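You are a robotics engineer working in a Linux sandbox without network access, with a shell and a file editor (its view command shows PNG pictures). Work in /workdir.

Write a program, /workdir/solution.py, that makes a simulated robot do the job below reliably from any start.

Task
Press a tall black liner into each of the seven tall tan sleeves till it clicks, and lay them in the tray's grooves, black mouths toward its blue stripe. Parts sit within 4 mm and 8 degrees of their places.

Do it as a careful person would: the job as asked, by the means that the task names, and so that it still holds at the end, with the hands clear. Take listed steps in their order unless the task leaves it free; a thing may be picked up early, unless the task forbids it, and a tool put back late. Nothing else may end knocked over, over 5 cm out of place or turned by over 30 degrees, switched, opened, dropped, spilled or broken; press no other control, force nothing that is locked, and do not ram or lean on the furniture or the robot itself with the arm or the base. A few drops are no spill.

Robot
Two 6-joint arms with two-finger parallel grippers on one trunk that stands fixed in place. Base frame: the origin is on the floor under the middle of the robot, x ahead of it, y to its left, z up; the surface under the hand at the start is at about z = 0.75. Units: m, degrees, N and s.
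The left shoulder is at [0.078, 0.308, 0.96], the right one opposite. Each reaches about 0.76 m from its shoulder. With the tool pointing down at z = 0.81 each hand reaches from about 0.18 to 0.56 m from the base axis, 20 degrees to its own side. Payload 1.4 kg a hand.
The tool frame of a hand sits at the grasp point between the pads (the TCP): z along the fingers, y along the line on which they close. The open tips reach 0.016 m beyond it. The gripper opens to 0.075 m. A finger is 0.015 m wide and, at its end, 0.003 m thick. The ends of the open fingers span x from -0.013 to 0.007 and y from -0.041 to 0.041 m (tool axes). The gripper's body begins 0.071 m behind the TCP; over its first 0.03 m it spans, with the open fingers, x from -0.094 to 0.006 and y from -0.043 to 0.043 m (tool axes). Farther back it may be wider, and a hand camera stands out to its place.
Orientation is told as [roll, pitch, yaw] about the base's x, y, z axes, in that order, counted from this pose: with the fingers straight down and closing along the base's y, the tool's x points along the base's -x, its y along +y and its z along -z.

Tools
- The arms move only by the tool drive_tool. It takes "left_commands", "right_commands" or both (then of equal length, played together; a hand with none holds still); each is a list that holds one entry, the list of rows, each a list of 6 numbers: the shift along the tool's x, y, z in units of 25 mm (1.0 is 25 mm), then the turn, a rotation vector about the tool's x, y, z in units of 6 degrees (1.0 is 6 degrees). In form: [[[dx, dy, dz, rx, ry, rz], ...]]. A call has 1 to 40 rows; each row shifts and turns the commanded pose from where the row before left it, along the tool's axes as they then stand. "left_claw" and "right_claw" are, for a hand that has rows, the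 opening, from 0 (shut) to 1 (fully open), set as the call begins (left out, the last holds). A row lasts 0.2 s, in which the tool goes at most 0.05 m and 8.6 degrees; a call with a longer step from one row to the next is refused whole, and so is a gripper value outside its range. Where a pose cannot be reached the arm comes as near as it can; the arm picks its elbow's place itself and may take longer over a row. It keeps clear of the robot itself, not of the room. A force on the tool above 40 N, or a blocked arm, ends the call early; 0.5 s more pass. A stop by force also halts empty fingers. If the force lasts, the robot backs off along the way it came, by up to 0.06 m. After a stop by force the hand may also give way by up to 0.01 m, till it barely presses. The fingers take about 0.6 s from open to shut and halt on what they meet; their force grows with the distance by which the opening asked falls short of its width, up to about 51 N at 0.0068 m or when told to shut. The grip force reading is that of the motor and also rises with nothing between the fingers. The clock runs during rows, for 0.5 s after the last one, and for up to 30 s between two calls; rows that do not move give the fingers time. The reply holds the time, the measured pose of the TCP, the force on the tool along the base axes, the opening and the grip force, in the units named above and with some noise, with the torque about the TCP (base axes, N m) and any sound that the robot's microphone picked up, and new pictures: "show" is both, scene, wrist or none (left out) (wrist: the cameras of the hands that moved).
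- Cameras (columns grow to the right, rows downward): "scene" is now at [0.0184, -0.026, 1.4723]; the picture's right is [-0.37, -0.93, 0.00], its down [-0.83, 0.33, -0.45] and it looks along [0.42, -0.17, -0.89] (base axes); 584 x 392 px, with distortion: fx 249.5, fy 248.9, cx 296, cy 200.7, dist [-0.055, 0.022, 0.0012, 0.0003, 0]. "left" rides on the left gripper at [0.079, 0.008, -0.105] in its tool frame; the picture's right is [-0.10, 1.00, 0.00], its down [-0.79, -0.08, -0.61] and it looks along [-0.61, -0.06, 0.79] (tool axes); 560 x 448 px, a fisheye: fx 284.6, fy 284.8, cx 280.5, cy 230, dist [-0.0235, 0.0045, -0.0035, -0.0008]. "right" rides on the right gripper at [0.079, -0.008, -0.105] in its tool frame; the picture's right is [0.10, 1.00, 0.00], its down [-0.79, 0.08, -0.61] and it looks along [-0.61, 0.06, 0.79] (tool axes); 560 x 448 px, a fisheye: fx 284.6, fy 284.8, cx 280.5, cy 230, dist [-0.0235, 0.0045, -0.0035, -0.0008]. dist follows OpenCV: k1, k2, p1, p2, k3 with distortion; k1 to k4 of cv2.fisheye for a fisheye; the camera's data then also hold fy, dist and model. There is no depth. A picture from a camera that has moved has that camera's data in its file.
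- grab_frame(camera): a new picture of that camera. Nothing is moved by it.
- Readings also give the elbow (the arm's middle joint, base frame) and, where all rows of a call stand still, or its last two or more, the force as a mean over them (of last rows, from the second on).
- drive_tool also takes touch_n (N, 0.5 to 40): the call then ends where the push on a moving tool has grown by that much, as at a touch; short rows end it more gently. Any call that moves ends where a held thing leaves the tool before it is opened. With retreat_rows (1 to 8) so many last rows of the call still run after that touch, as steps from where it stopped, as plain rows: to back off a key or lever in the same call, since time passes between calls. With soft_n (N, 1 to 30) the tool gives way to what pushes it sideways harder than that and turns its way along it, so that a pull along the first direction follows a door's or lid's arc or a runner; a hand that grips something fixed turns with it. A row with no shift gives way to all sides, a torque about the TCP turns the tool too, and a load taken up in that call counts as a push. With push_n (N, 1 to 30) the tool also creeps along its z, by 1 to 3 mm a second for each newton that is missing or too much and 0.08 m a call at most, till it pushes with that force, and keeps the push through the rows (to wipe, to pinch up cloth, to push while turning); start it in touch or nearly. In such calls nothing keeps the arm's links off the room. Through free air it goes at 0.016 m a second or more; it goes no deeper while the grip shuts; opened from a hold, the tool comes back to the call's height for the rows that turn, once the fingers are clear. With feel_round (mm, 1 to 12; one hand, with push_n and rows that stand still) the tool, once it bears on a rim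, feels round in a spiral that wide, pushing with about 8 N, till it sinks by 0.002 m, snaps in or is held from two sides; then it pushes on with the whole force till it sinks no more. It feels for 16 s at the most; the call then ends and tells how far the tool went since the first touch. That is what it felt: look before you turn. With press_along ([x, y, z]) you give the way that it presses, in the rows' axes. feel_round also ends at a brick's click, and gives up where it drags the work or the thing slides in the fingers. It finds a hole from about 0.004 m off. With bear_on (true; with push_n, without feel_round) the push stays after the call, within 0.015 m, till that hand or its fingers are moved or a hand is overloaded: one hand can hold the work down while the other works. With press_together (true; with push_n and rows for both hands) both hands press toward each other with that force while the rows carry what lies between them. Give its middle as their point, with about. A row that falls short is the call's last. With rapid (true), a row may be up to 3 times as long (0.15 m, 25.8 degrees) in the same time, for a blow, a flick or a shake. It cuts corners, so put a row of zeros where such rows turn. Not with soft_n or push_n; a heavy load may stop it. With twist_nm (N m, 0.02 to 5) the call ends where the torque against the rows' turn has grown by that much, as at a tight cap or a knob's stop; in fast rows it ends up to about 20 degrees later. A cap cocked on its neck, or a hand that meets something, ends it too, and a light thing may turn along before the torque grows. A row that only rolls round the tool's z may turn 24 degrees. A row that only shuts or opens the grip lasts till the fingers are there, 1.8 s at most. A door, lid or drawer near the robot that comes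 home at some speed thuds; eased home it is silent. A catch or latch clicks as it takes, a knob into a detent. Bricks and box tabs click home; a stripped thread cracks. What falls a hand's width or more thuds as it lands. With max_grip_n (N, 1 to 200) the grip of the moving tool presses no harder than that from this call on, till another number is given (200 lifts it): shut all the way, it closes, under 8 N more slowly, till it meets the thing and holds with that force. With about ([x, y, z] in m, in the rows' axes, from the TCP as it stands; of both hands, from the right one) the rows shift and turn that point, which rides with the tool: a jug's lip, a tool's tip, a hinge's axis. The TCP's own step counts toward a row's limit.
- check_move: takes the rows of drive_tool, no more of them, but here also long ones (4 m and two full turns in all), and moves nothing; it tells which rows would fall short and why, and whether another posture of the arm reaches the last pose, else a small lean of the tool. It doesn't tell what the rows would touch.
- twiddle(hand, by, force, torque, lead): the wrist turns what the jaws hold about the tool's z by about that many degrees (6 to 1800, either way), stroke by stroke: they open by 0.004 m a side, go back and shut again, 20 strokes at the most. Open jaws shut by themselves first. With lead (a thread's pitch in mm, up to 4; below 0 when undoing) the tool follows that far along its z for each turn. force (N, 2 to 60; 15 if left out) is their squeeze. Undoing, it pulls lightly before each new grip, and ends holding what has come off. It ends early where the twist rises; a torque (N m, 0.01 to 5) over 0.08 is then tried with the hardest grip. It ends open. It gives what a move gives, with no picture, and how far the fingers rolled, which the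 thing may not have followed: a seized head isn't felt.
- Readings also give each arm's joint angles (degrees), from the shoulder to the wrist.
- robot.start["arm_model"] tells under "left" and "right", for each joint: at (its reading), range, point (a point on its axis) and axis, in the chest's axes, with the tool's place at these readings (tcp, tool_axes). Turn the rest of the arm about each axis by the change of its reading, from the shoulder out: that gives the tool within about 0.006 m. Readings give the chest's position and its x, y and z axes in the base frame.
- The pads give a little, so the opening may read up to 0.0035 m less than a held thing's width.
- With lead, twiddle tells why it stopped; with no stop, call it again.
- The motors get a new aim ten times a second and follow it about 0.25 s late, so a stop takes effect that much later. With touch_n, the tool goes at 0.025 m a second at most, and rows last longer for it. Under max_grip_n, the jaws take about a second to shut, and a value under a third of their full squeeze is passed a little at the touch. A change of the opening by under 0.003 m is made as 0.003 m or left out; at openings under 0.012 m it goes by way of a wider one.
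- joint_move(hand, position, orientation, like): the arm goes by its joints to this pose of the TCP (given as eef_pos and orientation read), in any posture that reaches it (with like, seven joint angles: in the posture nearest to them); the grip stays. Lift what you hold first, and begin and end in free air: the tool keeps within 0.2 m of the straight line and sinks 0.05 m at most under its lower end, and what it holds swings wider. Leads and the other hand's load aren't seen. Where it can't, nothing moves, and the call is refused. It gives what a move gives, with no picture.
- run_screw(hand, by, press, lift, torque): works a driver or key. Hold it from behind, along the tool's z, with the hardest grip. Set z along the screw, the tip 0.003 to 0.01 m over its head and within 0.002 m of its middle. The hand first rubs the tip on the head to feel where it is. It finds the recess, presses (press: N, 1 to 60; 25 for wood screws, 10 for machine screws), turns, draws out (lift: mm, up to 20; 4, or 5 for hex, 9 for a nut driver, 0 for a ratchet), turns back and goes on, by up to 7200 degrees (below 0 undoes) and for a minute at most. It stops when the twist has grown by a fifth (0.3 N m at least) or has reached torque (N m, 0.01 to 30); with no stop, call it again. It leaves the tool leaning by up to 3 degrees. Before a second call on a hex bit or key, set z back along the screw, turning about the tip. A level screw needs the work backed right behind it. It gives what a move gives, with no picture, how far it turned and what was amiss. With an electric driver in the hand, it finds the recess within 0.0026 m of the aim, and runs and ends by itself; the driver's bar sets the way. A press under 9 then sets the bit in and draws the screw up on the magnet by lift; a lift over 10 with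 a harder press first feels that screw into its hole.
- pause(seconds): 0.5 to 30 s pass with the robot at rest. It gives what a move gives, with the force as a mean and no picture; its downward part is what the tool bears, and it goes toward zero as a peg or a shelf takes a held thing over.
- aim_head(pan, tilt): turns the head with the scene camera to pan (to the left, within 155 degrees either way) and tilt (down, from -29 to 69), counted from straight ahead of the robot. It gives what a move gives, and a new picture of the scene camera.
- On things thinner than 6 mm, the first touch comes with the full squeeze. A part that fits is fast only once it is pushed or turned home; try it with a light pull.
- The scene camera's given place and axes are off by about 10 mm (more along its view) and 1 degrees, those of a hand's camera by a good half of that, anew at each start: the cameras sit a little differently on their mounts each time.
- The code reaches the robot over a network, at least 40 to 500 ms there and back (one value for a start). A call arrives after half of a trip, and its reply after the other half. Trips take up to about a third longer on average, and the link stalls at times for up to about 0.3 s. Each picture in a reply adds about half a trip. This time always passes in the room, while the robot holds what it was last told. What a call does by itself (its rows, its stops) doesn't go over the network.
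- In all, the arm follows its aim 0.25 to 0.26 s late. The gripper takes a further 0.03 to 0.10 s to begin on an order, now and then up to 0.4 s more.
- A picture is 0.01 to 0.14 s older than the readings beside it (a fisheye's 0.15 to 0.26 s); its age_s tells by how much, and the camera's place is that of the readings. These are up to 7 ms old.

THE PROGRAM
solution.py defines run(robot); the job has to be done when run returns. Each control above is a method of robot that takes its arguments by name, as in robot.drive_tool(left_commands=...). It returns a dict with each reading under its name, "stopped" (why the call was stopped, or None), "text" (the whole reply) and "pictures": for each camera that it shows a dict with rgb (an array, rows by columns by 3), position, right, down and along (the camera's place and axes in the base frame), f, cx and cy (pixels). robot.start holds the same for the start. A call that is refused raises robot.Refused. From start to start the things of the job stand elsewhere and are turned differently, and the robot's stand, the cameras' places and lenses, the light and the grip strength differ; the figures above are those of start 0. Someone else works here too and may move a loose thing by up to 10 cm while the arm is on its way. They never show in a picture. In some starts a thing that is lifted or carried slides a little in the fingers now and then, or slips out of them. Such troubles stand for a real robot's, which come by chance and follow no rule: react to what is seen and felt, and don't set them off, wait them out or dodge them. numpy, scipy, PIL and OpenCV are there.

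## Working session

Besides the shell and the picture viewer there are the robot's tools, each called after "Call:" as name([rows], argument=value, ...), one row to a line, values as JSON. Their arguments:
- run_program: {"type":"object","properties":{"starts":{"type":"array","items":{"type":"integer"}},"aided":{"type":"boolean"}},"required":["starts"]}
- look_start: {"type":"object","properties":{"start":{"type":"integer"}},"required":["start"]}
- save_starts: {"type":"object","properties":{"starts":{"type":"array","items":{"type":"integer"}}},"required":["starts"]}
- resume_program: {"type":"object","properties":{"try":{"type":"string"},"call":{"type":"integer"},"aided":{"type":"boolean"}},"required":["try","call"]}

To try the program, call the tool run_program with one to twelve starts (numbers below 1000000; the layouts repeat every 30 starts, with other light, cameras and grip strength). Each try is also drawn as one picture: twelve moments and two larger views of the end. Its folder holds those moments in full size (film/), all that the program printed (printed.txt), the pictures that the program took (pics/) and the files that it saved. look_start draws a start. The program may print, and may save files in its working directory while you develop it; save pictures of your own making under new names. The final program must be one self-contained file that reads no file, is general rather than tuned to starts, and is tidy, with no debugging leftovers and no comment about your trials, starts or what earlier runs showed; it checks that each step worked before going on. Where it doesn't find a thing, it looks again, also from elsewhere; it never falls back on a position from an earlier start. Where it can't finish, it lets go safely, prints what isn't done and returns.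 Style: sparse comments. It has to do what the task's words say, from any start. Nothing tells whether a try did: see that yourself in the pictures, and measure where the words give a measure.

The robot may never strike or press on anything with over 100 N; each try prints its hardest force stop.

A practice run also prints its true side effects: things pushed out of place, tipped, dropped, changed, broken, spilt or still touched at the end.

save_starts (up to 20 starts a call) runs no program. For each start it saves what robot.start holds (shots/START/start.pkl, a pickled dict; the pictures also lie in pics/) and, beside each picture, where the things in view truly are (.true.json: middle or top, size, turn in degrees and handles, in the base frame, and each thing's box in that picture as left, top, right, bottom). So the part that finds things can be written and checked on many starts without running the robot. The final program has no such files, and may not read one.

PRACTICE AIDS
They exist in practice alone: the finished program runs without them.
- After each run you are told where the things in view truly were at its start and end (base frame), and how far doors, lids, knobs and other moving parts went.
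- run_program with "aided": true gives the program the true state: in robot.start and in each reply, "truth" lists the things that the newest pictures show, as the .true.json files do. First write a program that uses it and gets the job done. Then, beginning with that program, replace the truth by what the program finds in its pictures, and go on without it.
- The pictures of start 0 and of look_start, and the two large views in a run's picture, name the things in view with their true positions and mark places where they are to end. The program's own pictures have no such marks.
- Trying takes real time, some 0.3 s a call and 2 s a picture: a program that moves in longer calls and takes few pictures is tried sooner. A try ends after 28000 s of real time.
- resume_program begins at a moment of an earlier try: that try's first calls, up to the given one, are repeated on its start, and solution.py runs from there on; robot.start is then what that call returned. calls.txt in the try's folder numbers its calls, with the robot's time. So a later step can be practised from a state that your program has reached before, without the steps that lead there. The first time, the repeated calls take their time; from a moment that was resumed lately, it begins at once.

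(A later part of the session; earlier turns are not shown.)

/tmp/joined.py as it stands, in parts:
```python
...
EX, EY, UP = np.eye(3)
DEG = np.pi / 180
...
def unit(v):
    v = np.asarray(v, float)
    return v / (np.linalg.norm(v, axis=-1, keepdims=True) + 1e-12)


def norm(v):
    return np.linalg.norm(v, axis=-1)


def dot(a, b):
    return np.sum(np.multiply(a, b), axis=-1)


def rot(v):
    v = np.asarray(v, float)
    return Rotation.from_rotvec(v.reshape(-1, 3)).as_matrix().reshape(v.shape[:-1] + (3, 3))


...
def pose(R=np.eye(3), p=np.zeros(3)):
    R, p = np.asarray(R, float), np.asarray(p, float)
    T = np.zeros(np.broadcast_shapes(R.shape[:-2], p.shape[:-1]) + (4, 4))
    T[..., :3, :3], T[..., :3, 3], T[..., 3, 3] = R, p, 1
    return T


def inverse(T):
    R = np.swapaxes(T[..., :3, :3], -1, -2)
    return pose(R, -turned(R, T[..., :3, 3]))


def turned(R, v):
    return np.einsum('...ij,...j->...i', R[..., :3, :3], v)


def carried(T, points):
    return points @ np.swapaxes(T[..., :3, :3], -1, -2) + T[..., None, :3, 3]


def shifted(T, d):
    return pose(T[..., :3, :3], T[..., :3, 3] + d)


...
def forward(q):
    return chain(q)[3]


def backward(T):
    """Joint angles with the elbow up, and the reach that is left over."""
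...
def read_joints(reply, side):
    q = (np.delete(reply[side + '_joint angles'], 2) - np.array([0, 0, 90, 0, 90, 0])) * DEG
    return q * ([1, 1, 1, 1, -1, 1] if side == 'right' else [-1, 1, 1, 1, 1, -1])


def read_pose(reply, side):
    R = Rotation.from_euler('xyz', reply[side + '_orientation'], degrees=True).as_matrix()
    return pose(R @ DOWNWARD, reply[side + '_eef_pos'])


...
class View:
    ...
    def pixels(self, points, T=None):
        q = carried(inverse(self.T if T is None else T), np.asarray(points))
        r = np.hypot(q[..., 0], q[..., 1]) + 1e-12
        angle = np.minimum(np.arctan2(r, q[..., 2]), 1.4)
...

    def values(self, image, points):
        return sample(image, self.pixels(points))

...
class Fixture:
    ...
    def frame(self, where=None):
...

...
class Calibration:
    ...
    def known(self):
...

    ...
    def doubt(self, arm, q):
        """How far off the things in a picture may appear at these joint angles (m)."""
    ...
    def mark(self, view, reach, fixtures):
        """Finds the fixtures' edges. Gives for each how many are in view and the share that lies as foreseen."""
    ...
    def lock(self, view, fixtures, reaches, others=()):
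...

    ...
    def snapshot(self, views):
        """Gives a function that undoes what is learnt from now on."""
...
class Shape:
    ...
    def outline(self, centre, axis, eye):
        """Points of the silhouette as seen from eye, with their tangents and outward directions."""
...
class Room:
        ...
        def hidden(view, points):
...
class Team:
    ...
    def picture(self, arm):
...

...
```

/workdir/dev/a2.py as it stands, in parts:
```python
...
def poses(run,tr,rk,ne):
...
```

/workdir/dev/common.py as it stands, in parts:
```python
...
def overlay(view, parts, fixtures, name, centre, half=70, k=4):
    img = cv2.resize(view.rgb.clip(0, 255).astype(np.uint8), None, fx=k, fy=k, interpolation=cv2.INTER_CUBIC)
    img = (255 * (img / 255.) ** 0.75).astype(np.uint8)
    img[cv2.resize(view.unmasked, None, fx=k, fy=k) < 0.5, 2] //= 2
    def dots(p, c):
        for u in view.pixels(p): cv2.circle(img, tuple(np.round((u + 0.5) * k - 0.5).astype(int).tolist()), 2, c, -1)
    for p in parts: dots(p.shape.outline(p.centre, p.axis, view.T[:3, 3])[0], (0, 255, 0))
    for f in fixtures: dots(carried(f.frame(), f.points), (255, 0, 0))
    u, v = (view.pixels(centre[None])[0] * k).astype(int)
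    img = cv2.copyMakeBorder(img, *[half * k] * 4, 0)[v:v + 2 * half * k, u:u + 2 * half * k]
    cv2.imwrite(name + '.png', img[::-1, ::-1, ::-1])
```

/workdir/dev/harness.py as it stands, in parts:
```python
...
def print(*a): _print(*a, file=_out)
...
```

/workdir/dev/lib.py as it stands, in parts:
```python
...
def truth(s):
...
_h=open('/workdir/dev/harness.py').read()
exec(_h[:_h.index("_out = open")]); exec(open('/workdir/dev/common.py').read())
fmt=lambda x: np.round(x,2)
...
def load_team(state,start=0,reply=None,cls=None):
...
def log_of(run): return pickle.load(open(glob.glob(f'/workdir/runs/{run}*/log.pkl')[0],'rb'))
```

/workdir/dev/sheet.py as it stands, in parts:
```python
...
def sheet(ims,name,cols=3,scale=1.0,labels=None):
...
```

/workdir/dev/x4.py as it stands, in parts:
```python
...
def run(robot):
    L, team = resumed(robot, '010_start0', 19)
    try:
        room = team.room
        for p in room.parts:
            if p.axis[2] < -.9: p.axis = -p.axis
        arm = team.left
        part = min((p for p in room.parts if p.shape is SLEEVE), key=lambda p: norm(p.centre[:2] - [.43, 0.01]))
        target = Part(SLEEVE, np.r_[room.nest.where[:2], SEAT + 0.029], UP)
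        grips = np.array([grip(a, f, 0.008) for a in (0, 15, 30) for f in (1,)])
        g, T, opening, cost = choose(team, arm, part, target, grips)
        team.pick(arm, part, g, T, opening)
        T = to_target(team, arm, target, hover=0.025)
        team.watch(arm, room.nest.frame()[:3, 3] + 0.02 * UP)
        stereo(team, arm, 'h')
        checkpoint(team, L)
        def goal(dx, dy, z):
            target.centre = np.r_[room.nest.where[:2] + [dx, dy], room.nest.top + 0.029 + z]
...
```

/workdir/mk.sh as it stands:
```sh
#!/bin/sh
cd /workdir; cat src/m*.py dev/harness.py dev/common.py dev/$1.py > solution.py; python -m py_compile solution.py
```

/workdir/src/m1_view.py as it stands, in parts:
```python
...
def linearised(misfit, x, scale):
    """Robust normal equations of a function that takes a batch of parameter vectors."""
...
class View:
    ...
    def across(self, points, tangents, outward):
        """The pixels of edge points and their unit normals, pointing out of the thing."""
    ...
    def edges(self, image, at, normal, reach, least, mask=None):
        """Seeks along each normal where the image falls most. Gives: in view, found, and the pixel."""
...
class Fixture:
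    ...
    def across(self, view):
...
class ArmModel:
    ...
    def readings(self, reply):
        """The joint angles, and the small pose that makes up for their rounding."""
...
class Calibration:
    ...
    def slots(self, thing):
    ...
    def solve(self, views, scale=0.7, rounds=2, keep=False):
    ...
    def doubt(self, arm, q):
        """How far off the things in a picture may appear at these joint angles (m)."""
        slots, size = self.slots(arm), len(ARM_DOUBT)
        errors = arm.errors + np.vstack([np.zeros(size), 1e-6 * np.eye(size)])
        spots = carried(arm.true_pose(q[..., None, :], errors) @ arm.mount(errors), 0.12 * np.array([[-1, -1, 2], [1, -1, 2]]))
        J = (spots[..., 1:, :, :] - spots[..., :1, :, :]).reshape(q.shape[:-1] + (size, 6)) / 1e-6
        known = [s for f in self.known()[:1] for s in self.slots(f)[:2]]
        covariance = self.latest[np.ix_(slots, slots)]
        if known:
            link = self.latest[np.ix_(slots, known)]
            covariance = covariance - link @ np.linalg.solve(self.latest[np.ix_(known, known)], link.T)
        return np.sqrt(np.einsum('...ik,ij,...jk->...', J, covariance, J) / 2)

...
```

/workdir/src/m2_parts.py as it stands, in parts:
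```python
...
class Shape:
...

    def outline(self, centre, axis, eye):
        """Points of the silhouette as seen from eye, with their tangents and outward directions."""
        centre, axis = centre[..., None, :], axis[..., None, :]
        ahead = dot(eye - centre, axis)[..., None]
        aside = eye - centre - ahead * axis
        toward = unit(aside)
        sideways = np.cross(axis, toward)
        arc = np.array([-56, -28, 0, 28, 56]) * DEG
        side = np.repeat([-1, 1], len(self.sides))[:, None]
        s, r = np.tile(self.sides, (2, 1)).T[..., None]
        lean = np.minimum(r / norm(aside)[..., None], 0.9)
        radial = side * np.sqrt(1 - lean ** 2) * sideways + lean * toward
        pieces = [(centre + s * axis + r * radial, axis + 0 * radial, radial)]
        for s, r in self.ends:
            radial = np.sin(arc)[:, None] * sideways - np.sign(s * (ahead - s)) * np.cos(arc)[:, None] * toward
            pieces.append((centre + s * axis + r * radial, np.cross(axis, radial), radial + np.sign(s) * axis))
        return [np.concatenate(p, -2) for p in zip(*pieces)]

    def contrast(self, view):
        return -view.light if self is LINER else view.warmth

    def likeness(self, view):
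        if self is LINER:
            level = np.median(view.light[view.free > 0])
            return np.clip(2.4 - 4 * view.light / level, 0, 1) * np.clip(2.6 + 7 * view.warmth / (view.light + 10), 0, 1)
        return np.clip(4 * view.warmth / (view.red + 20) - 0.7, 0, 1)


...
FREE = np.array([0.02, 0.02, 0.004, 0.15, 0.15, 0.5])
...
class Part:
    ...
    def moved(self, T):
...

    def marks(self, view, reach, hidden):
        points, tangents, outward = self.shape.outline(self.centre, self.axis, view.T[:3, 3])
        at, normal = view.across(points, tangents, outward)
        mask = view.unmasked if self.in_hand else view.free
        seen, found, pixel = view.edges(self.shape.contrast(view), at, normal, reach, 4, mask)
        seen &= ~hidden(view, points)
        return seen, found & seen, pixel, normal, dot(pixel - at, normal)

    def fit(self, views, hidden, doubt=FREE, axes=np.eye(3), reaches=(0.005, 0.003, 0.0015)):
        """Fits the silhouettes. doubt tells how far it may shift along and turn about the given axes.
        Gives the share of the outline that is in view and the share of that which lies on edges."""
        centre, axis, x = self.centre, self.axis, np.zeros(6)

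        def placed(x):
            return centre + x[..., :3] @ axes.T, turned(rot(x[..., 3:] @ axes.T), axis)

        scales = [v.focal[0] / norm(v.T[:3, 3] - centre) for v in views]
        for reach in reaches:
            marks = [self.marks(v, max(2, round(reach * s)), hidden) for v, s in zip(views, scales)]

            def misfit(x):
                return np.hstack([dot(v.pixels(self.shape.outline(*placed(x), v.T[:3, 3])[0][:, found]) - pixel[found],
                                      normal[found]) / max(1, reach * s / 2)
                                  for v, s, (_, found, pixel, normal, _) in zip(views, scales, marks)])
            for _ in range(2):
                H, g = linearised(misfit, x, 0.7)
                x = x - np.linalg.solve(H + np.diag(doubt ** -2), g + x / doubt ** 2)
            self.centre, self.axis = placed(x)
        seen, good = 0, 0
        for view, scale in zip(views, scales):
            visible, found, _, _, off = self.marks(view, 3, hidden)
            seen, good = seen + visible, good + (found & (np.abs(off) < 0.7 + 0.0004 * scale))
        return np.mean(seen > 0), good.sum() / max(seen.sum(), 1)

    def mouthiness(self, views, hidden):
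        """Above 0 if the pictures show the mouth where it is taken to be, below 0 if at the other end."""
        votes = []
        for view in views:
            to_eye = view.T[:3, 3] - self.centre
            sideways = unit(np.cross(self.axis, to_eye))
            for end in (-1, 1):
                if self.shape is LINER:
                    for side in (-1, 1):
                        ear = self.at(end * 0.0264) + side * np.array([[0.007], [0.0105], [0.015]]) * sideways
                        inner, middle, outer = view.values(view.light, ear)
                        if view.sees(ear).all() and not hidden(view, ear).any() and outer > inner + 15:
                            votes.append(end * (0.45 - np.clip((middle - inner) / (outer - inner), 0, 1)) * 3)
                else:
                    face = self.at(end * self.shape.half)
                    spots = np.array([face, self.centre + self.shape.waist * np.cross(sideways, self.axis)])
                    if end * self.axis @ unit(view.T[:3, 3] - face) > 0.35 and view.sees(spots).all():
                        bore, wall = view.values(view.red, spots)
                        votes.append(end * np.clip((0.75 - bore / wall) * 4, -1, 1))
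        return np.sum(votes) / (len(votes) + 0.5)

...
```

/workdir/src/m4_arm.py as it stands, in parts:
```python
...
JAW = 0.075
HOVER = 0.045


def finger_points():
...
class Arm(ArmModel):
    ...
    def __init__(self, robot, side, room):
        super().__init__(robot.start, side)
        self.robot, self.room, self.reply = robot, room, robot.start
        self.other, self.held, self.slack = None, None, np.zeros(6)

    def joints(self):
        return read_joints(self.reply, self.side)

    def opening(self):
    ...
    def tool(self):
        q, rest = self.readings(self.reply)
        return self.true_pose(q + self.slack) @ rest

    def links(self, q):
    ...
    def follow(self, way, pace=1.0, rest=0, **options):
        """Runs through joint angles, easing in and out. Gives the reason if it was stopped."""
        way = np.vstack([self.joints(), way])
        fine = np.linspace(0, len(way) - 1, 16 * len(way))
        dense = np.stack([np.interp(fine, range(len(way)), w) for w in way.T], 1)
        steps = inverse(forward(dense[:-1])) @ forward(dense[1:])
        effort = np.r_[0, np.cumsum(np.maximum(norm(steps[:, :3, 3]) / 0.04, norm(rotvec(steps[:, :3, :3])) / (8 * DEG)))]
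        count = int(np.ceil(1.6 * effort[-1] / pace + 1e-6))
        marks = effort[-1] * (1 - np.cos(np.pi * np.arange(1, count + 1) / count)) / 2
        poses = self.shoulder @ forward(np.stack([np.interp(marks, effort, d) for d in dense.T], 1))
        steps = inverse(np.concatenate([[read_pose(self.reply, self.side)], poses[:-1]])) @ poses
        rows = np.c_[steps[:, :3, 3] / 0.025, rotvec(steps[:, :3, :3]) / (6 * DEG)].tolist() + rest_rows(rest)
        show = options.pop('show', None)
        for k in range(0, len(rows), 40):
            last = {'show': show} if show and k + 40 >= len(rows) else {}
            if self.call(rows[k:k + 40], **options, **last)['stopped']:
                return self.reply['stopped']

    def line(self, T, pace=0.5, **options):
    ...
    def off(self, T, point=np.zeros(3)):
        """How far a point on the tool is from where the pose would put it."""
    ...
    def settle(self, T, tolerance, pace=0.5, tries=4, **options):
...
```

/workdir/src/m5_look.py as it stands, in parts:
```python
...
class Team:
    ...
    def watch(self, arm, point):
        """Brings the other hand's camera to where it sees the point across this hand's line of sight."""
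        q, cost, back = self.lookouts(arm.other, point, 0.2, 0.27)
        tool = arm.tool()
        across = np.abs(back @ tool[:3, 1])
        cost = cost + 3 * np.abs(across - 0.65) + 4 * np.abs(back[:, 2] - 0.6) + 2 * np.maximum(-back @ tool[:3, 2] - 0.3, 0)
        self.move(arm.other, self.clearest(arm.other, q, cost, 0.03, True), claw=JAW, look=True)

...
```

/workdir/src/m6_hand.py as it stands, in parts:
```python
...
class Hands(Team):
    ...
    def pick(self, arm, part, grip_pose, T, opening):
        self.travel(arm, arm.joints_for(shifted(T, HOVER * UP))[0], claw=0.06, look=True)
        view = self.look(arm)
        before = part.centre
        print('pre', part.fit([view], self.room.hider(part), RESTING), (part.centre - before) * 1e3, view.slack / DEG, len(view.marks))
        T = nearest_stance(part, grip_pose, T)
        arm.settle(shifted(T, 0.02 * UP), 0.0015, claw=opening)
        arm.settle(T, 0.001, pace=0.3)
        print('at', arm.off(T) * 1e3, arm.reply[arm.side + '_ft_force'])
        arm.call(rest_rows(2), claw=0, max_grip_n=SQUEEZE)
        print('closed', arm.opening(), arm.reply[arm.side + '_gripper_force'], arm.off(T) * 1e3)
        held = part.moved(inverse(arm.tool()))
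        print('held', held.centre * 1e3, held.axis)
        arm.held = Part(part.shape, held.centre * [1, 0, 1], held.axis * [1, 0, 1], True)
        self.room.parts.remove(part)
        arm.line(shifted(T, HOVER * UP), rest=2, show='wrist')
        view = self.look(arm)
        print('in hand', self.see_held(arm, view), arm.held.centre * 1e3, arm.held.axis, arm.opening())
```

View /workdir/view/a.png

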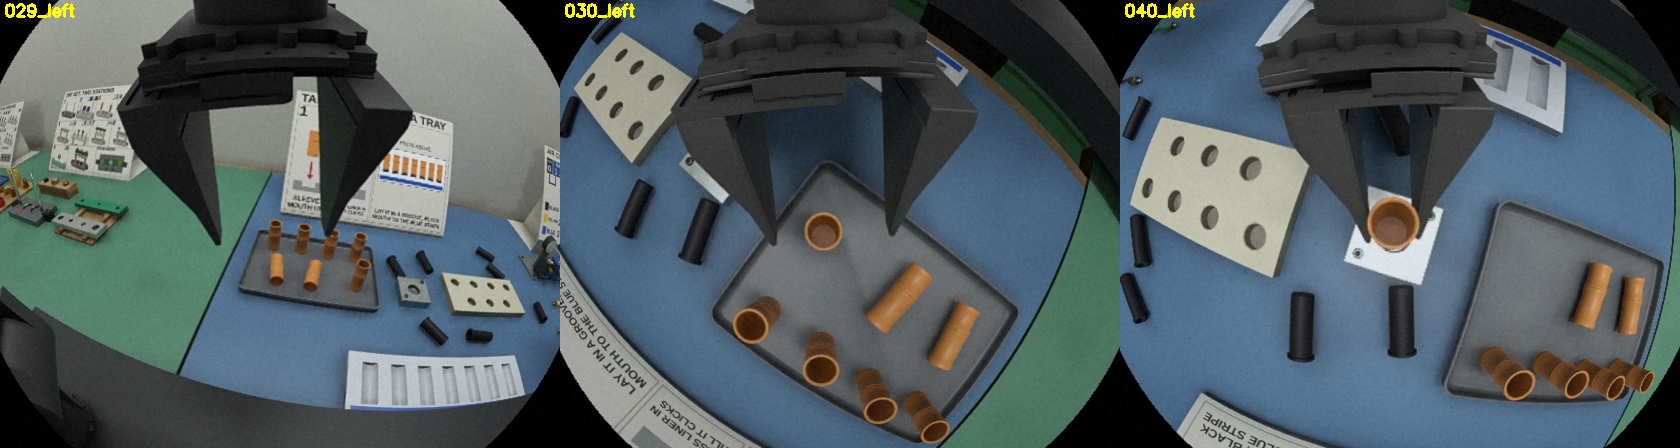

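```bash
cd /workdir/dev; ls ../runs/013_start0/pics; cat ../runs/013_start0/pics/030_left.json; cat >> lib.py <<'E'
def full_log(run):
    """the log with the pictures put back"""
    d=glob.glob(f'/workdir/runs/{run}*')[0]; log=log_of(run)
    metas=[(f,json.load(open(f))) for f in sorted(glob.glob(d+'/pics/*.json')) if 'true' not in f]
    for n,k,r in log[1:]:
        for c,p in r['pictures'].items():
            for f,m in metas:
                if f.endswith(c+'.json') and np.allclose(m['position'],p['position'],atol=1e-6) and abs(m.get('age_s',0)-p.get('age_s',0))<1e-6:
                    p['rgb']=cv2.imread(f[:-4]+'png')[...,::-1].copy()
    return log
def show(view,parts=(),fixtures=(),k=2):
    img=cv2.resize(view.rgb.clip(0,255).astype(np.uint8),None,fx=k,fy=k,interpolation=cv2.INTER_CUBIC)
    img[cv2.resize(view.free,None,fx=k,fy=k)<.5,2]//=2
    def dots(p,c):
        for u in view.pixels(p): cv2.circle(img,tuple(np.round((u+.5)*k-.5).astype(int).tolist()),max(1,k//2),c,-1)
    for p in parts: dots(p.shape.outline(p.centre,p.axis,view.T[:3,3])[0],(0,255,0))
    for f in fixtures:
        if f.where is not None: dots(carried(f.frame(),f.points),(255,0,0))
    return img[::-1,::-1]
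E
cat > t13.py <<'E'
from lib import *
log=full_log('013')
team=load_team('010_start0/state19.pkl',0); room=team.room; C=team.calibration
ims=[]
for n,k,r in log[1:]:
    if r['pictures']:
        for a in team.arms: a.reply=r
        v=team.picture(team.left); print(v.joints/DEG,C.doubt(v.arm,v.joints),list(C.mark(v,2,C.known()).values()))
        if len(ims)<1:
            ims.append(show(v,room.parts,room.fixtures))
            undo=C.snapshot([v])
            print(list(C.lock(v,C.known(),(9,6,4,3,2)).values()),v.slack/DEG)
            ims.append(show(v,room.parts,room.fixtures)); undo()
sheet(ims,'a',2,.85)
E
python t13.py
```

```text
029_left.json
029_left.png
030_left.json
030_left.png
039_left.json
039_left.png
040_left.json
040_left.png
{"position": [0.4554, 0.0123, 0.9815], "right": [0.5221, -0.8375, -0.1615], "down": [-0.8282, -0.543, 0.1383], "along": [-0.2035, 0.0616, -0.9772], "f": 284.6, "cx": 280.5, "cy": 230.0, "fy": 284.8, "dist": [-0.0235, 0.0045, -0.0035, -0.0008], "model": "fisheye", "age_s": 0.216}[-52.2  51.4 -19.8  64.2  30.4  91.2] 0.007167708588850633 [(np.float64(0.0), np.float64(0.0)), (np.float64(0.5352112676056338), np.float64(0.6578947368421053)), (np.float64(0.3125), np.float64(1.0))]
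[(np.float64(0.0), np.float64(0.0)), (np.float64(0.528169014084507), np.float64(1.0)), (np.float64(0.3125), np.float64(0.9))] [ 0.03  0.02  0.01  0.03 -0.01 -0.13]
[-52.4  52.6 -20.9  64.1  30.9  91.6] 0.007178789480019107 [(np.float64(0.0), np.float64(0.0)), (np.float64(0.5422535211267606), np.float64(0.8051948051948052)), (np.float64(0.59375), np.float64(1.0))]
[-59.5  63.2 -39.7  62.7  29.9 105.8] 0.006366568711348962 [(np.float64(0.09259259259259259), np.float64(0.6)), (np.float64(0.9577464788732394), np.float64(0.4117647058823529)), (np.float64(0.75), np.float64(0.0))]
```

View /workdir/view/a.png

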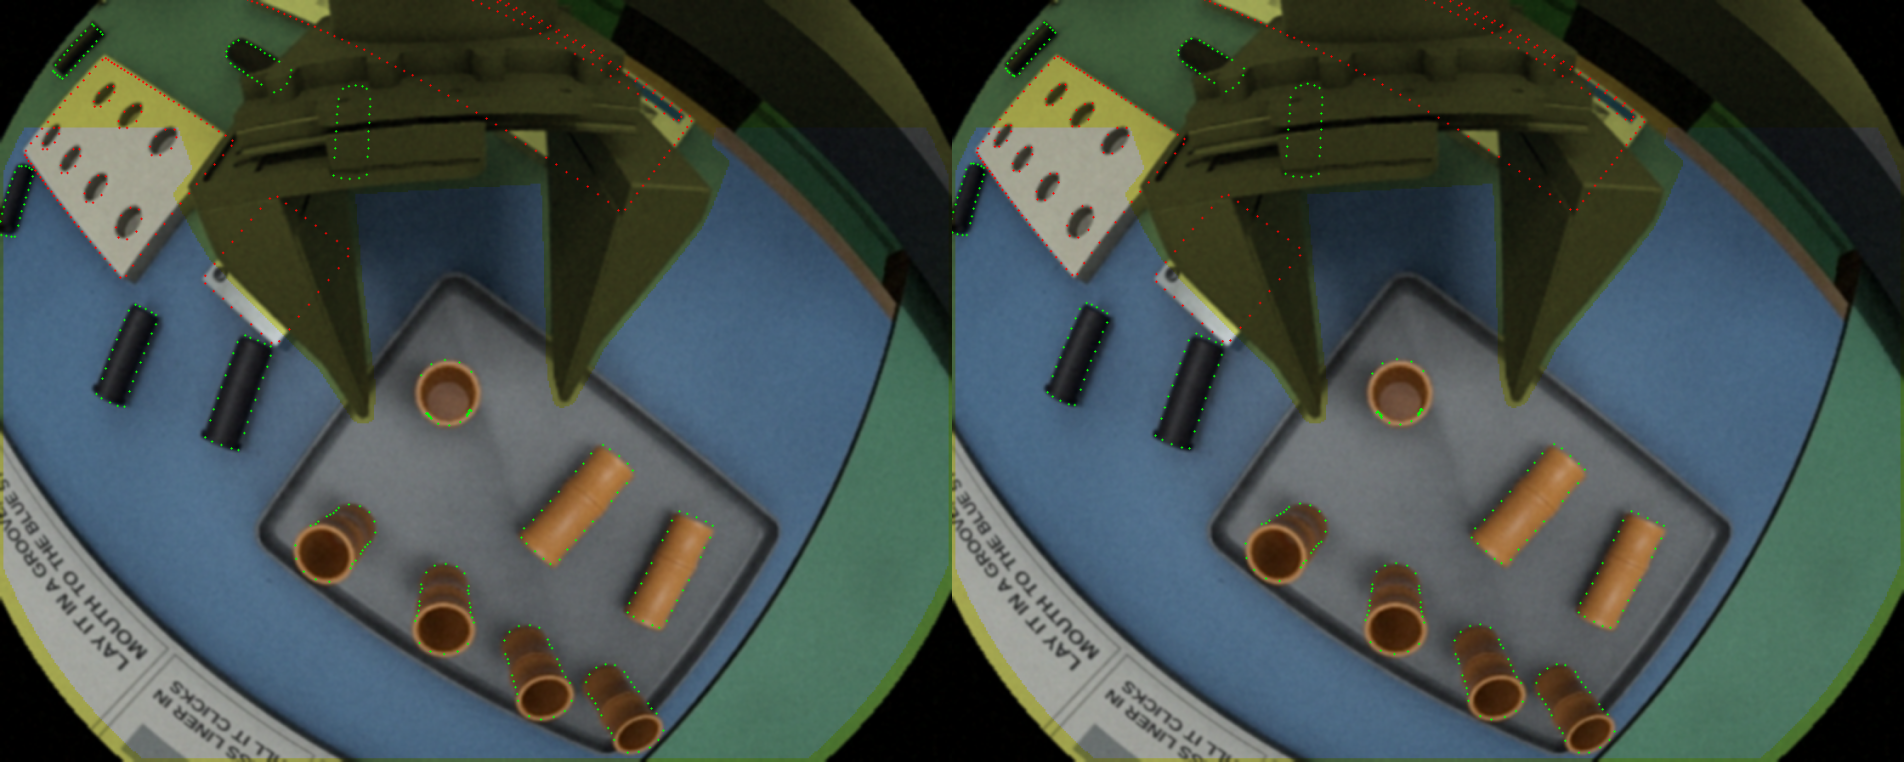

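```bash
cd /workdir/dev; cat > t14.py <<'E'
from lib import *
from scipy.optimize import minimize
def seq(logs,side):
    log=[]
    for f,n in logs:
        l=log_of(f); log+=l[:n+1] if not log else l[1:n+1]
    sh=pose(p=[.06,.3 if side=='left' else -.3,.96]); cmd=read_pose(log[0][2],side); out=[]
    q0=backward(inverse(sh)@cmd)[0]; qm=q0; qc=q0
    for i,(n,k,r) in enumerate(log[1:],1):
        if side+'_commands' in k:
            path=[qc]
            for row in np.array(k[side+'_commands'][0]):
                cmd=cmd@pose(rot(row[3:]*6*DEG),row[:3]*.025); path.append(backward(inverse(sh)@cmd)[0])
            q=backward(inverse(sh)@read_pose(r,side))[0]
            out.append((np.array(path),qm,q)); qm=q; qc=path[-1]
    return out
S=[seq([('012',99)],'right'),seq([('010_start0',19),('011',20)],'left'),seq([('010_start0',19),('013',20)],'left')]
def errors(h,mode,soft=0):
    E=[]
    for s in S:
        lag=np.zeros(6)
        for path,q0,q1 in s:
            l=lag.copy()
            for d in np.diff(path,axis=0):
                if soft:
                    l=np.sign(d)*h+(l-np.sign(d)*h)*np.exp(-np.abs(d)/(h+1e-9)*soft)
                else: l=np.clip(l+d,-h,h)
            pred=q0+path[-1]-path[0]-(l-lag)
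            size=norm(forward(path[-1])[:3,3]-forward(path[0])[:3,3])
            if size<.03: E.append(forward(pred)[:3,3]-forward(q1)[:3,3])
            lag=l if mode==0 else np.clip(lag+(path[-1]-path[0])-(q1-q0),-h*1.3,h*1.3)
    return np.array(E)*1e3
print('naive',np.sqrt((errors(np.zeros(6),0)**2).mean(0)))
for mode in (0,1):
  for soft in (0,1):
    r=minimize(lambda x:(errors(np.abs(x)*DEG,mode,soft)**2).mean(),np.full(6,.3),method='Powell',options=dict(maxiter=3,xtol=.01))
    E=errors(np.abs(r.x)*DEG,mode,soft); print(mode,soft,r.x,np.sqrt((E**2).mean(0)),np.abs(E).max(0),len(E))
E
python t14.py
```

```text
naive [1.13 1.37 1.62]
0 0 [ 0.15 -0.32  0.17  0.17 -0.39  0.  ] [0.57 0.58 0.71] [2.11 1.81 2.18] 89
0 1 [ 0.18 -0.33  0.17  0.17  0.37 -0.  ] [0.58 0.57 0.7 ] [2.14 1.69 2.06] 89
1 0 [ 0.19 -0.29  0.14  0.13 -0.36 -0.  ] [0.72 0.56 0.82] [2.29 1.78 2.47] 89
1 1 [ 0.21 -0.29  0.13  0.14 -0.36 -0.  ] [0.7  0.55 0.81] [2.35 1.69 2.34] 89
```

```bash
cd /workdir; cat > dev/sub.py <<'E'
def sub(f,a,b):
    f='/workdir/src/'+f if '/' not in f else f
    s=open(f).read(); assert s.count(a)==1,(f,a,s.count(a)); open(f,'w').write(s.replace(a,b))
def cut(f,a,b,new):
    f='/workdir/src/'+f if '/' not in f else f
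    s=open(f).read(); i=s.index(a); j=s.index(b,i) if b else len(s); open(f,'w').write(s[:i]+new+s[j:])
E
cd dev; python - <<'E'
from sub import *
sub('m1_view.py',"for s in self.slots(f)[:2]]","for s in self.slots(f)]")
cut('m2_parts.py','    def outline(self','    def contrast(','''    def outline(self, centre, axis, eye):
        """Points of the silhouette as seen from eye, with their tangents and outward directions."""
        ahead = (eye - centre) @ axis
        aside = eye - centre - ahead * axis
        away, toward = norm(aside), unit(aside)
        s, r = np.tile(self.sides, (2, 1)).T
        angle = np.repeat([-1, 1], len(self.sides)) * np.arccos(np.minimum(r / away, 1))
        ring = (np.arange(14) + 0.5) * np.pi / 7
        for end in self.ends:
            s, r, angle = np.r_[s, np.full(14, end[0])], np.r_[r, np.full(14, end[1])], np.r_[angle, ring]
        radial = np.cos(angle)[:, None] * toward + np.sin(angle)[:, None] * np.cross(axis, toward)
        on_end = np.abs(s) > self.half - 0.002
        facing = np.cos(angle) * away - r
        shown = np.where(on_end, np.sign(s * (ahead - s)) * facing < -0.25 * away, away > 1.5 * r)
        tangents = np.where(on_end[:, None], np.cross(axis, radial), axis)
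        rays = unit(eye - centre - s[:, None] * axis - r[:, None] * radial)
        outward = radial + (on_end * np.sign(s))[:, None] * axis
        normal = unit(np.cross(rays, tangents))
        points = centre + s[:, None] * axis + r[:, None] * radial
        outward = normal * np.sign(dot(normal, outward))[:, None]
        if abs(ahead) > self.half:
            lid, size = self.ends[int(ahead > 0)]
            through = points + rays * ((lid - s) / (rays @ axis))[:, None] + 0.0003 * outward
            shown &= (s == lid) | (norm(through - centre - lid * axis) > size + 0.0001)
        return points, tangents, outward, shown

''')
cut('m2_parts.py','    def marks(self','    def mouthiness(','''    def marks(self, view, reach, hidden):
        """The outline's points that are in view, which of them have an edge near, its pixel, and the normals."""
        points, tangents, outward, shown = self.shape.outline(self.centre, self.axis, view.T[:3, 3])
        at, normal = view.across(points[shown], tangents[shown], outward[shown])
        mask = view.unmasked if self.in_hand else view.free
        seen, found, pixel = view.edges(self.shape.contrast(view), at, normal, reach, 4, mask)
        seen &= ~hidden(view, points[shown])
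        return points[shown], seen, found & seen, pixel, normal

    def fit(self, views, hidden, doubt=FREE, axes=np.eye(3), reaches=(0.005, 0.003, 0.0015)):
        """Fits the silhouettes. doubt tells how far it may shift along and turn about the given axes.
        Gives the share of the outline that is in view and the share of that which lies on edges."""
        before, x = self.moved(np.eye(4)), np.zeros(6)

        def motion(x):
            R = rot(x[..., 3:] @ axes.T)
            return pose(R, before.centre + x[..., :3] @ axes.T - turned(R, before.centre))

        scales = [v.focal[0] / norm(v.T[:3, 3] - self.centre) for v in views]
        for reach in reaches:
            marks, undo = [self.marks(v, max(2, round(reach * s)), hidden) for v, s in zip(views, scales)], inverse(motion(x))

            def misfit(x):
                return np.hstack([dot(v.pixels(carried(motion(x) @ undo, points[found])) - pixel[found], normal[found])
                                  / max(1, reach * s / 2) for v, s, (points, _, found, pixel, normal) in zip(views, scales, marks)])
            for _ in range(2):
                H, g = linearised(misfit, x, 0.7)
                x = x - np.linalg.solve(H + np.diag(doubt ** -2), g + x / doubt ** 2)
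            after = before.moved(motion(x))
            self.centre, self.axis = after.centre, after.axis
        in_view, seen, good = [], 0, 0
        for view, scale in zip(views, scales):
            points, visible, found, pixel, _ = self.marks(view, 3, hidden)
            in_view.append(visible.mean())
            seen, good = seen + visible.sum(), good + np.sum(found & (norm(pixel - view.pixels(points)) < 0.7 + 0.0004 * scale))
        return max(in_view), good / max(seen, 1)

''')
sub('m4_arm.py',"HOVER = 0.045\n","HOVER = 0.045\nBACKLASH = np.array([0.17, 0.32, 0.17, 0.17, 0.35, 0.1]) * DEG\n")
sub('m4_arm.py',"self.other, self.held, self.slack = None, None, np.zeros(6)","self.other, self.held, self.slack, self.lag = None, None, np.zeros(6), np.zeros(6)")
sub('m4_arm.py',"""        way = np.vstack([self.joints(), way])
""","""        way = np.vstack([self.joints(), way])
""")
sub('m4_arm.py',"""        return read_joints(self.reply, self.side)
""","""        q, rest = self.readings(self.reply)
        return backward(forward(q) @ rest)[0]
""")
sub('m4_arm.py',"""        poses = self.shoulder @ forward(np.stack([np.interp(marks, effort, d) for d in dense.T], 1))
        steps = inverse(np.concatenate([[read_pose(self.reply, self.side)], poses[:-1]])) @ poses
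""","""        aims = np.stack([np.interp(np.r_[0, marks], effort, d) for d in dense.T], 1)
        lags = [self.lag]
        for step in np.diff(aims, axis=0):
            lags.append(np.clip(lags[-1] + 4 * step, -BACKLASH, BACKLASH))
        poses, self.lag = forward(aims + lags), lags[-1]
        steps = inverse(poses[:-1]) @ poses[1:]
""")
sub('m4_arm.py',"(8 * DEG)))]","(7.5 * DEG)))]")
sub('m5_look.py',"point, 0.2, 0.27)","point, 0.24, 0.36)")
sub('m5_look.py',"q, cost, 0.03, True)","q, cost, 0.02, True)")
sub('m6_hand.py',"""        arm.settle(shifted(T, 0.02 * UP), 0.0015, claw=opening)
        arm.settle(T, 0.001, pace=0.3)
""","""        arm.line(shifted(T, 0.02 * UP), claw=opening)
        print('at', arm.off(T) * 1e3)
        arm.line(shifted(T, 0.005 * UP), pace=0.3)
        print('at', arm.off(T) * 1e3)
        arm.settle(T, 0.001, pace=0.3)
""")
sub('/workdir/dev/common.py',"for p in parts: dots(p.shape.outline(p.centre, p.axis, view.T[:3, 3])[0], (0, 255, 0))","for p in parts:\n        o = p.shape.outline(p.centre, p.axis, view.T[:3, 3]); dots(o[0][o[3]], (0, 255, 0))")
sub('/workdir/dev/lib.py',"for p in parts: dots(p.shape.outline(p.centre,p.axis,view.T[:3,3])[0],(0,255,0))","for p in parts:\n        o=p.shape.outline(p.centre,p.axis,view.T[:3,3]); dots(o[0][o[3]],(0,255,0))")
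sub('/workdir/dev/x4.py',"for a in (0, 15, 30) for f in (1,)","for a in (15,) for f in (1,)")
E
python t13.py; cd ..; ./mk.sh x4
```

```text
[-52.2  51.4 -19.8  64.2  30.4  91.2] 0.0023338746002620676 [(np.float64(0.0), np.float64(0.0)), (np.float64(0.5352112676056338), np.float64(0.6578947368421053)), (np.float64(0.3125), np.float64(1.0))]
[(np.float64(0.0), np.float64(0.0)), (np.float64(0.528169014084507), np.float64(1.0)), (np.float64(0.3125), np.float64(0.9))] [ 0.03  0.02  0.01  0.03 -0.01 -0.13]
[-52.4  52.6 -20.9  64.1  30.9  91.6] 0.0023446336452175314 [(np.float64(0.0), np.float64(0.0)), (np.float64(0.5422535211267606), np.float64(0.8051948051948052)), (np.float64(0.59375), np.float64(1.0))]
[-59.5  63.2 -39.7  62.7  29.9 105.8] 0.002258371593120291 [(np.float64(0.09259259259259259), np.float64(0.6)), (np.float64(0.9577464788732394), np.float64(0.4117647058823529)), (np.float64(0.75), np.float64(0.0))]
```

Call:
resume_program(try="010_start0", call=19, aided=true)

```text
start 0: the program ran to its end; ended at 276 s after 149 calls; force stops 0; side effects: tall sleeve is still touched; picture: runs/014_start0/film.png
truly, at the start (base frame, m): striped grooved tray middle [0.238, -0.129, 0.756], turned -91.0 degrees; tall tan sleeve middle [0.503, 0.184, 0.783], turned -89.0 degrees; tall tan sleeve middle [0.507, 0.13, 0.783], turned -89.0 degrees; tall tan sleeve middle [0.503, 0.076, 0.783], turned -89.0 degrees; tall tan sleeve middle [0.507, 0.022, 0.783], turned -89.0 degrees; tall tan sleeve middle [0.429, 0.022, 0.783], turned -89.0 degrees; tall tan sleeve middle [0.431, 0.165, 0.766], turned -80.0 degrees; tall tan sleeve middle [0.432, 0.101, 0.766], turned -95.0 degrees; tall black liner middle [0.491, -0.065, 0.76], turned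 -79.0 degrees; tall black liner middle [0.34, -0.117, 0.761], turned -140.0 degrees; tall black liner middle [0.523, -0.35, 0.76], turned -53.0 degrees; tall black liner middle [0.59, -0.346, 0.761], turned -127.0 degrees; tall black liner middle [0.333, -0.219, 0.761], turned -95.0 degrees; tall black liner middle [0.522, -0.139, 0.761], turned -167.0 degrees; tall black liner middle [0.395, -0.449, 0.761], turned -4.0 degrees; liner rack middle [0.44, -0.275, 0.758], turned -90.0 degrees
truly, at the end (base frame, m): striped grooved tray middle [0.238, -0.129, 0.756], turned -91.0 degrees; tall tan sleeve middle [0.503, 0.184, 0.783], turned -89.0 degrees; tall tan sleeve middle [0.507, 0.13, 0.783], turned -89.0 degrees; tall tan sleeve middle [0.503, 0.076, 0.783], turned -89.0 degrees; tall tan sleeve middle [0.507, 0.022, 0.783], turned -89.0 degrees; tall tan sleeve middle [0.429, -0.087, 0.806], turned 122.0 degrees; tall tan sleeve middle [0.431, 0.165, 0.766], turned -80.0 degrees; tall tan sleeve middle [0.432, 0.101, 0.766], turned -95.0 degrees; tall black liner middle [0.491, -0.065, 0.76], turned -79.0 degrees; tall black liner middle [0.34, -0.117, 0.761], turned -140.0 degrees; tall black liner middle [0.523, -0.35, 0.76], turned -53.0 degrees; tall black liner middle [0.59, -0.346, 0.761], turned -127.0 degrees; tall black liner middle [0.333, -0.219, 0.761], turned -95.0 degrees; tall black liner middle [0.522, -0.139, 0.761], turned -167.0 degrees; tall black liner middle [0.395, -0.449, 0.761], turned -4.0 degrees; liner rack middle [0.44, -0.275, 0.758], turned -90.0 degrees
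```

```bash
cd /workdir; d=$(ls -d runs/* | tail -1); cat $d/out.txt; ls $d
```

```text
plan [0.05] [0.38]
pre (np.float64(1.0), np.float64(1.0)) [ 1.37  0.75 -0.  ] [-0.17  0.03  0.02  0.09 -0.04 -0.07] 2
at [ -1.19  -0.84 -20.3 ]
at [ 0.77 -0.16 -5.03]
at [-0.08 -0.64  0.39] [2.9, -4.2, 0.0]
closed 0.023 21.7 [ 0.3  -0.83  1.32]
held [-1.59  0.86 22.07] [ 0.26 -0.   -0.97]
in hand (np.float64(0.5), np.float64(1.0)) [-1.05  0.05 20.77] [ 0.25 -0.   -0.97] 0.023
place cost 0.36614386999057563
stereo [0.54 0.9 ] held [-3.21  0.34 23.46] [ 24.24  -1.43 -97.01] was [-1.05  0.05 20.77] [ 25.22  -0.49 -96.77] tip [-1.58  3.57 14.72]
checkpoint 30 clock 120.1
--- 0 0
   [-0.93  0.7   2.46]
stereo [0.54 0.93] held [-3.74 -0.17 24.35] [ 23.46  -0.73 -97.21] was [-3.21  0.34 23.46] [ 24.24  -1.43 -97.01] tip [1.17 1.74 2.33]
   [2.56 0.79 1.49] [-5.0, 4.0, 0.2]
   [ 2.67 -0.21 -0.06] [0.6, 0.7, 1.1]
   [ 3.93 -0.23  0.22] [4.4, -2.4, 2.9]
   [ 3.52 -1.57 -0.33] [3.4, -1.3, 3.7]
   [ 3.88 -1.99 -0.49] [1.5, 0.0, 5.3]
stereo [0.54 0.96] held [-3.46  0.1  23.77] [ 24.16  -0.77 -97.04] was [-3.74 -0.17 24.35] [ 23.46  -0.73 -97.21] tip [ 4.   -2.01  0.67]
   truth in tall tan sleeve [0.434, -0.092, 0.797] tilt 1 yaw 121.0 [0.767, 0.826]
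--- 1 0
   [ 0.05 -0.18  0.25]
   [-0.22  0.39 -4.67] [-10.0, 6.7, -0.8]
   [ 0.08  0.42 -6.86] [3.3, -2.1, 1.4]
   [ 0.14  0.07 -8.66] [0.1, 0.3, 0.6]
--- 2 0
   [ 1.09 -0.32  3.88]
stereo [0.54 0.93] held [-3.51  0.15 23.8 ] [ 23.94  -1.12 -97.09] was [-3.46  0.1  23.77] [ 24.16  -0.77 -97.04] tip [-0.88 -1.23  3.39]
   [-2.3  -2.68  1.05] [8.7, -6.4, 0.2]
   [-1.13 -1.12  0.06] [-6.0, 3.8, 1.3]
   [-2.27 -2.9  -0.22] [-6.5, 6.0, 3.0]
--- 3 0
   [3.34 0.01 3.67]
stereo [0.54 0.93] held [-3.82 -0.01 24.23] [ 23.57  -0.4  -97.18] was [-3.51  0.15 23.8 ] [ 23.94  -1.12 -97.09] tip [4.04 0.43 2.99]
   [3.87 0.31 0.66] [9.8, -6.0, 2.1]
   [ 2.68 -0.74 -0.24] [-1.3, 1.7, 3.9]
   [ 3.64 -1.34 -0.47] [-3.9, 2.9, 3.0]
--- -1 0
   [-0.34  0.29  3.57]
   [ 1.19 -0.84  3.1 ] [1.5, -0.6, 1.1]
   [ 0.65 -0.03 -0.57] [-5.2, 3.6, 1.6]
   [ 0.69 -0.04 -0.95] [0.6, -1.6, 2.5]
--- -2 0
   [-0.39  1.66  0.76]
stereo [0.54 0.96] held [-2.94  0.22 23.09] [ 24.47  -0.25 -96.96] was [-3.82 -0.01 24.23] [ 23.57  -0.4  -97.18] tip [-1.79  0.44  1.54]
   [-2.49 -0.62  1.58] [6.9, -4.6, 3.5]
   [-2.4  -0.25  1.17] [5.0, -2.3, 3.9]
   [-1.61 -1.15 -8.67] [-0.1, -0.5, 0.8]
--- -3 0
   [-2.51  0.21  1.51]
stereo [0.54 0.96] held [-2.89  0.12 22.92] [ 24.59  -0.3  -96.93] was [-2.94  0.22 23.09] [ 24.47  -0.25 -96.96] tip [-2.53  0.11  1.63]
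   [-2.68  0.09  1.46] [1.0, -1.8, 2.9]
   [-0.94 -1.56  0.22] [1.5, -0.8, 2.4]
   [-1.54 -1.2  -8.34] [5.3, -4.3, 1.8]
--- 0 1.5
   [1.32 0.67 2.87]
stereo [0.54 0.89] held [-3.91 -0.13 24.21] [ 23.81   0.62 -97.12] was [-2.89  0.12 22.92] [ 24.59  -0.3  -96.93] tip [3.02 3.03 1.08]
   [ 3.31  2.54 -0.05] [4.1, -3.9, 0.5]
   [ 4.16  2.09 -0.38] [-5.3, 4.0, 1.7]
   [ 3.81  1.96 -0.4 ] [1.7, -0.3, 4.4]
--- 0 2.5
   [-1.91  0.97  2.16]
stereo [0.54 0.86] held [-3.6  -0.14 23.66] [ 24.15  -0.03 -97.04] was [-3.91 -0.13 24.21] [ 23.81   0.62 -97.12] tip [-2.18  1.11  2.94]
   [-1.06 -0.38  0.21] [-10.3, 7.7, -0.7]
   [-1.05 -0.49 -1.12] [6.1, -3.2, 0.2]
   [-1.18 -0.13 -4.88] [0.9, -0.9, 0.7]
--- 0 -1.5
   [ 2.08 -1.11  2.84]
stereo [0.54 0.93] held [-3.3   0.12 23.23] [ 24.69  -1.18 -96.9 ] was [-3.6  -0.14 23.66] [ 24.15  -0.03 -97.04] tip [-0.27 -2.8   3.63]
   [ 0.02 -3.08  1.4 ] [3.0, -1.5, 0.8]
   [ 0.48 -4.68  1.76] [6.9, -4.1, 1.2]
   [ 0.66 -4.99  0.93] [1.2, -1.5, 3.5]
--- 0 -2.5
   [ 2.25 -3.95  4.86]
stereo [0.54 0.96] held [-3.57  0.06 23.64] [ 24.37  -0.57 -96.98] was [-3.3   0.12 23.23] [ 24.69  -1.18 -96.9 ] tip [ 3.1  -3.36  3.89]
   [ 3.23 -3.24  0.61] [-5.4, 2.8, -0.1]
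   [ 3.89 -3.75  0.58] [-0.5, -1.1, 1.1]
   [ 4.05 -4.89  0.25] [1.0, -0.1, 2.5]
--- 0 0
   [0.69 2.24 0.49]
stereo [0.54 0.86] held [-3.47 -0.12 23.33] [ 24.62   0.18 -96.92] was [-3.57  0.06 23.64] [ 24.37  -0.57 -96.98] tip [0.94 1.83 0.62]
   [0.82 1.93 0.52] [0.2, -0.8, 2.4]
   [1.21 1.67 0.12] [-4.5, 3.7, 2.9]
   [ 0.5   0.85 -0.08] [1.9, -1.1, 3.9]
   [0.08 0.3  0.02] [2.1, -1.5, 5.9]
   [-0.36 -0.56  0.02] [2.2, -0.9, 6.4]
stereo [0.54 0.89] held [-3.61 -0.19 23.52] [ 24.71   0.21 -96.9 ] was [-3.47 -0.12 23.33] [ 24.62   0.18 -96.92] tip [1.49 0.79 0.6 ]
   truth in tall tan sleeve [0.431, -0.089, 0.797] tilt 1 yaw 122.0 [0.767, 0.826]
calls.txt
film
film.png
h_left.png
h_right.png
in_left.png
in_right.png
log.pkl
out.txt
pics
printed.txt
solution.py
state30.pkl
```

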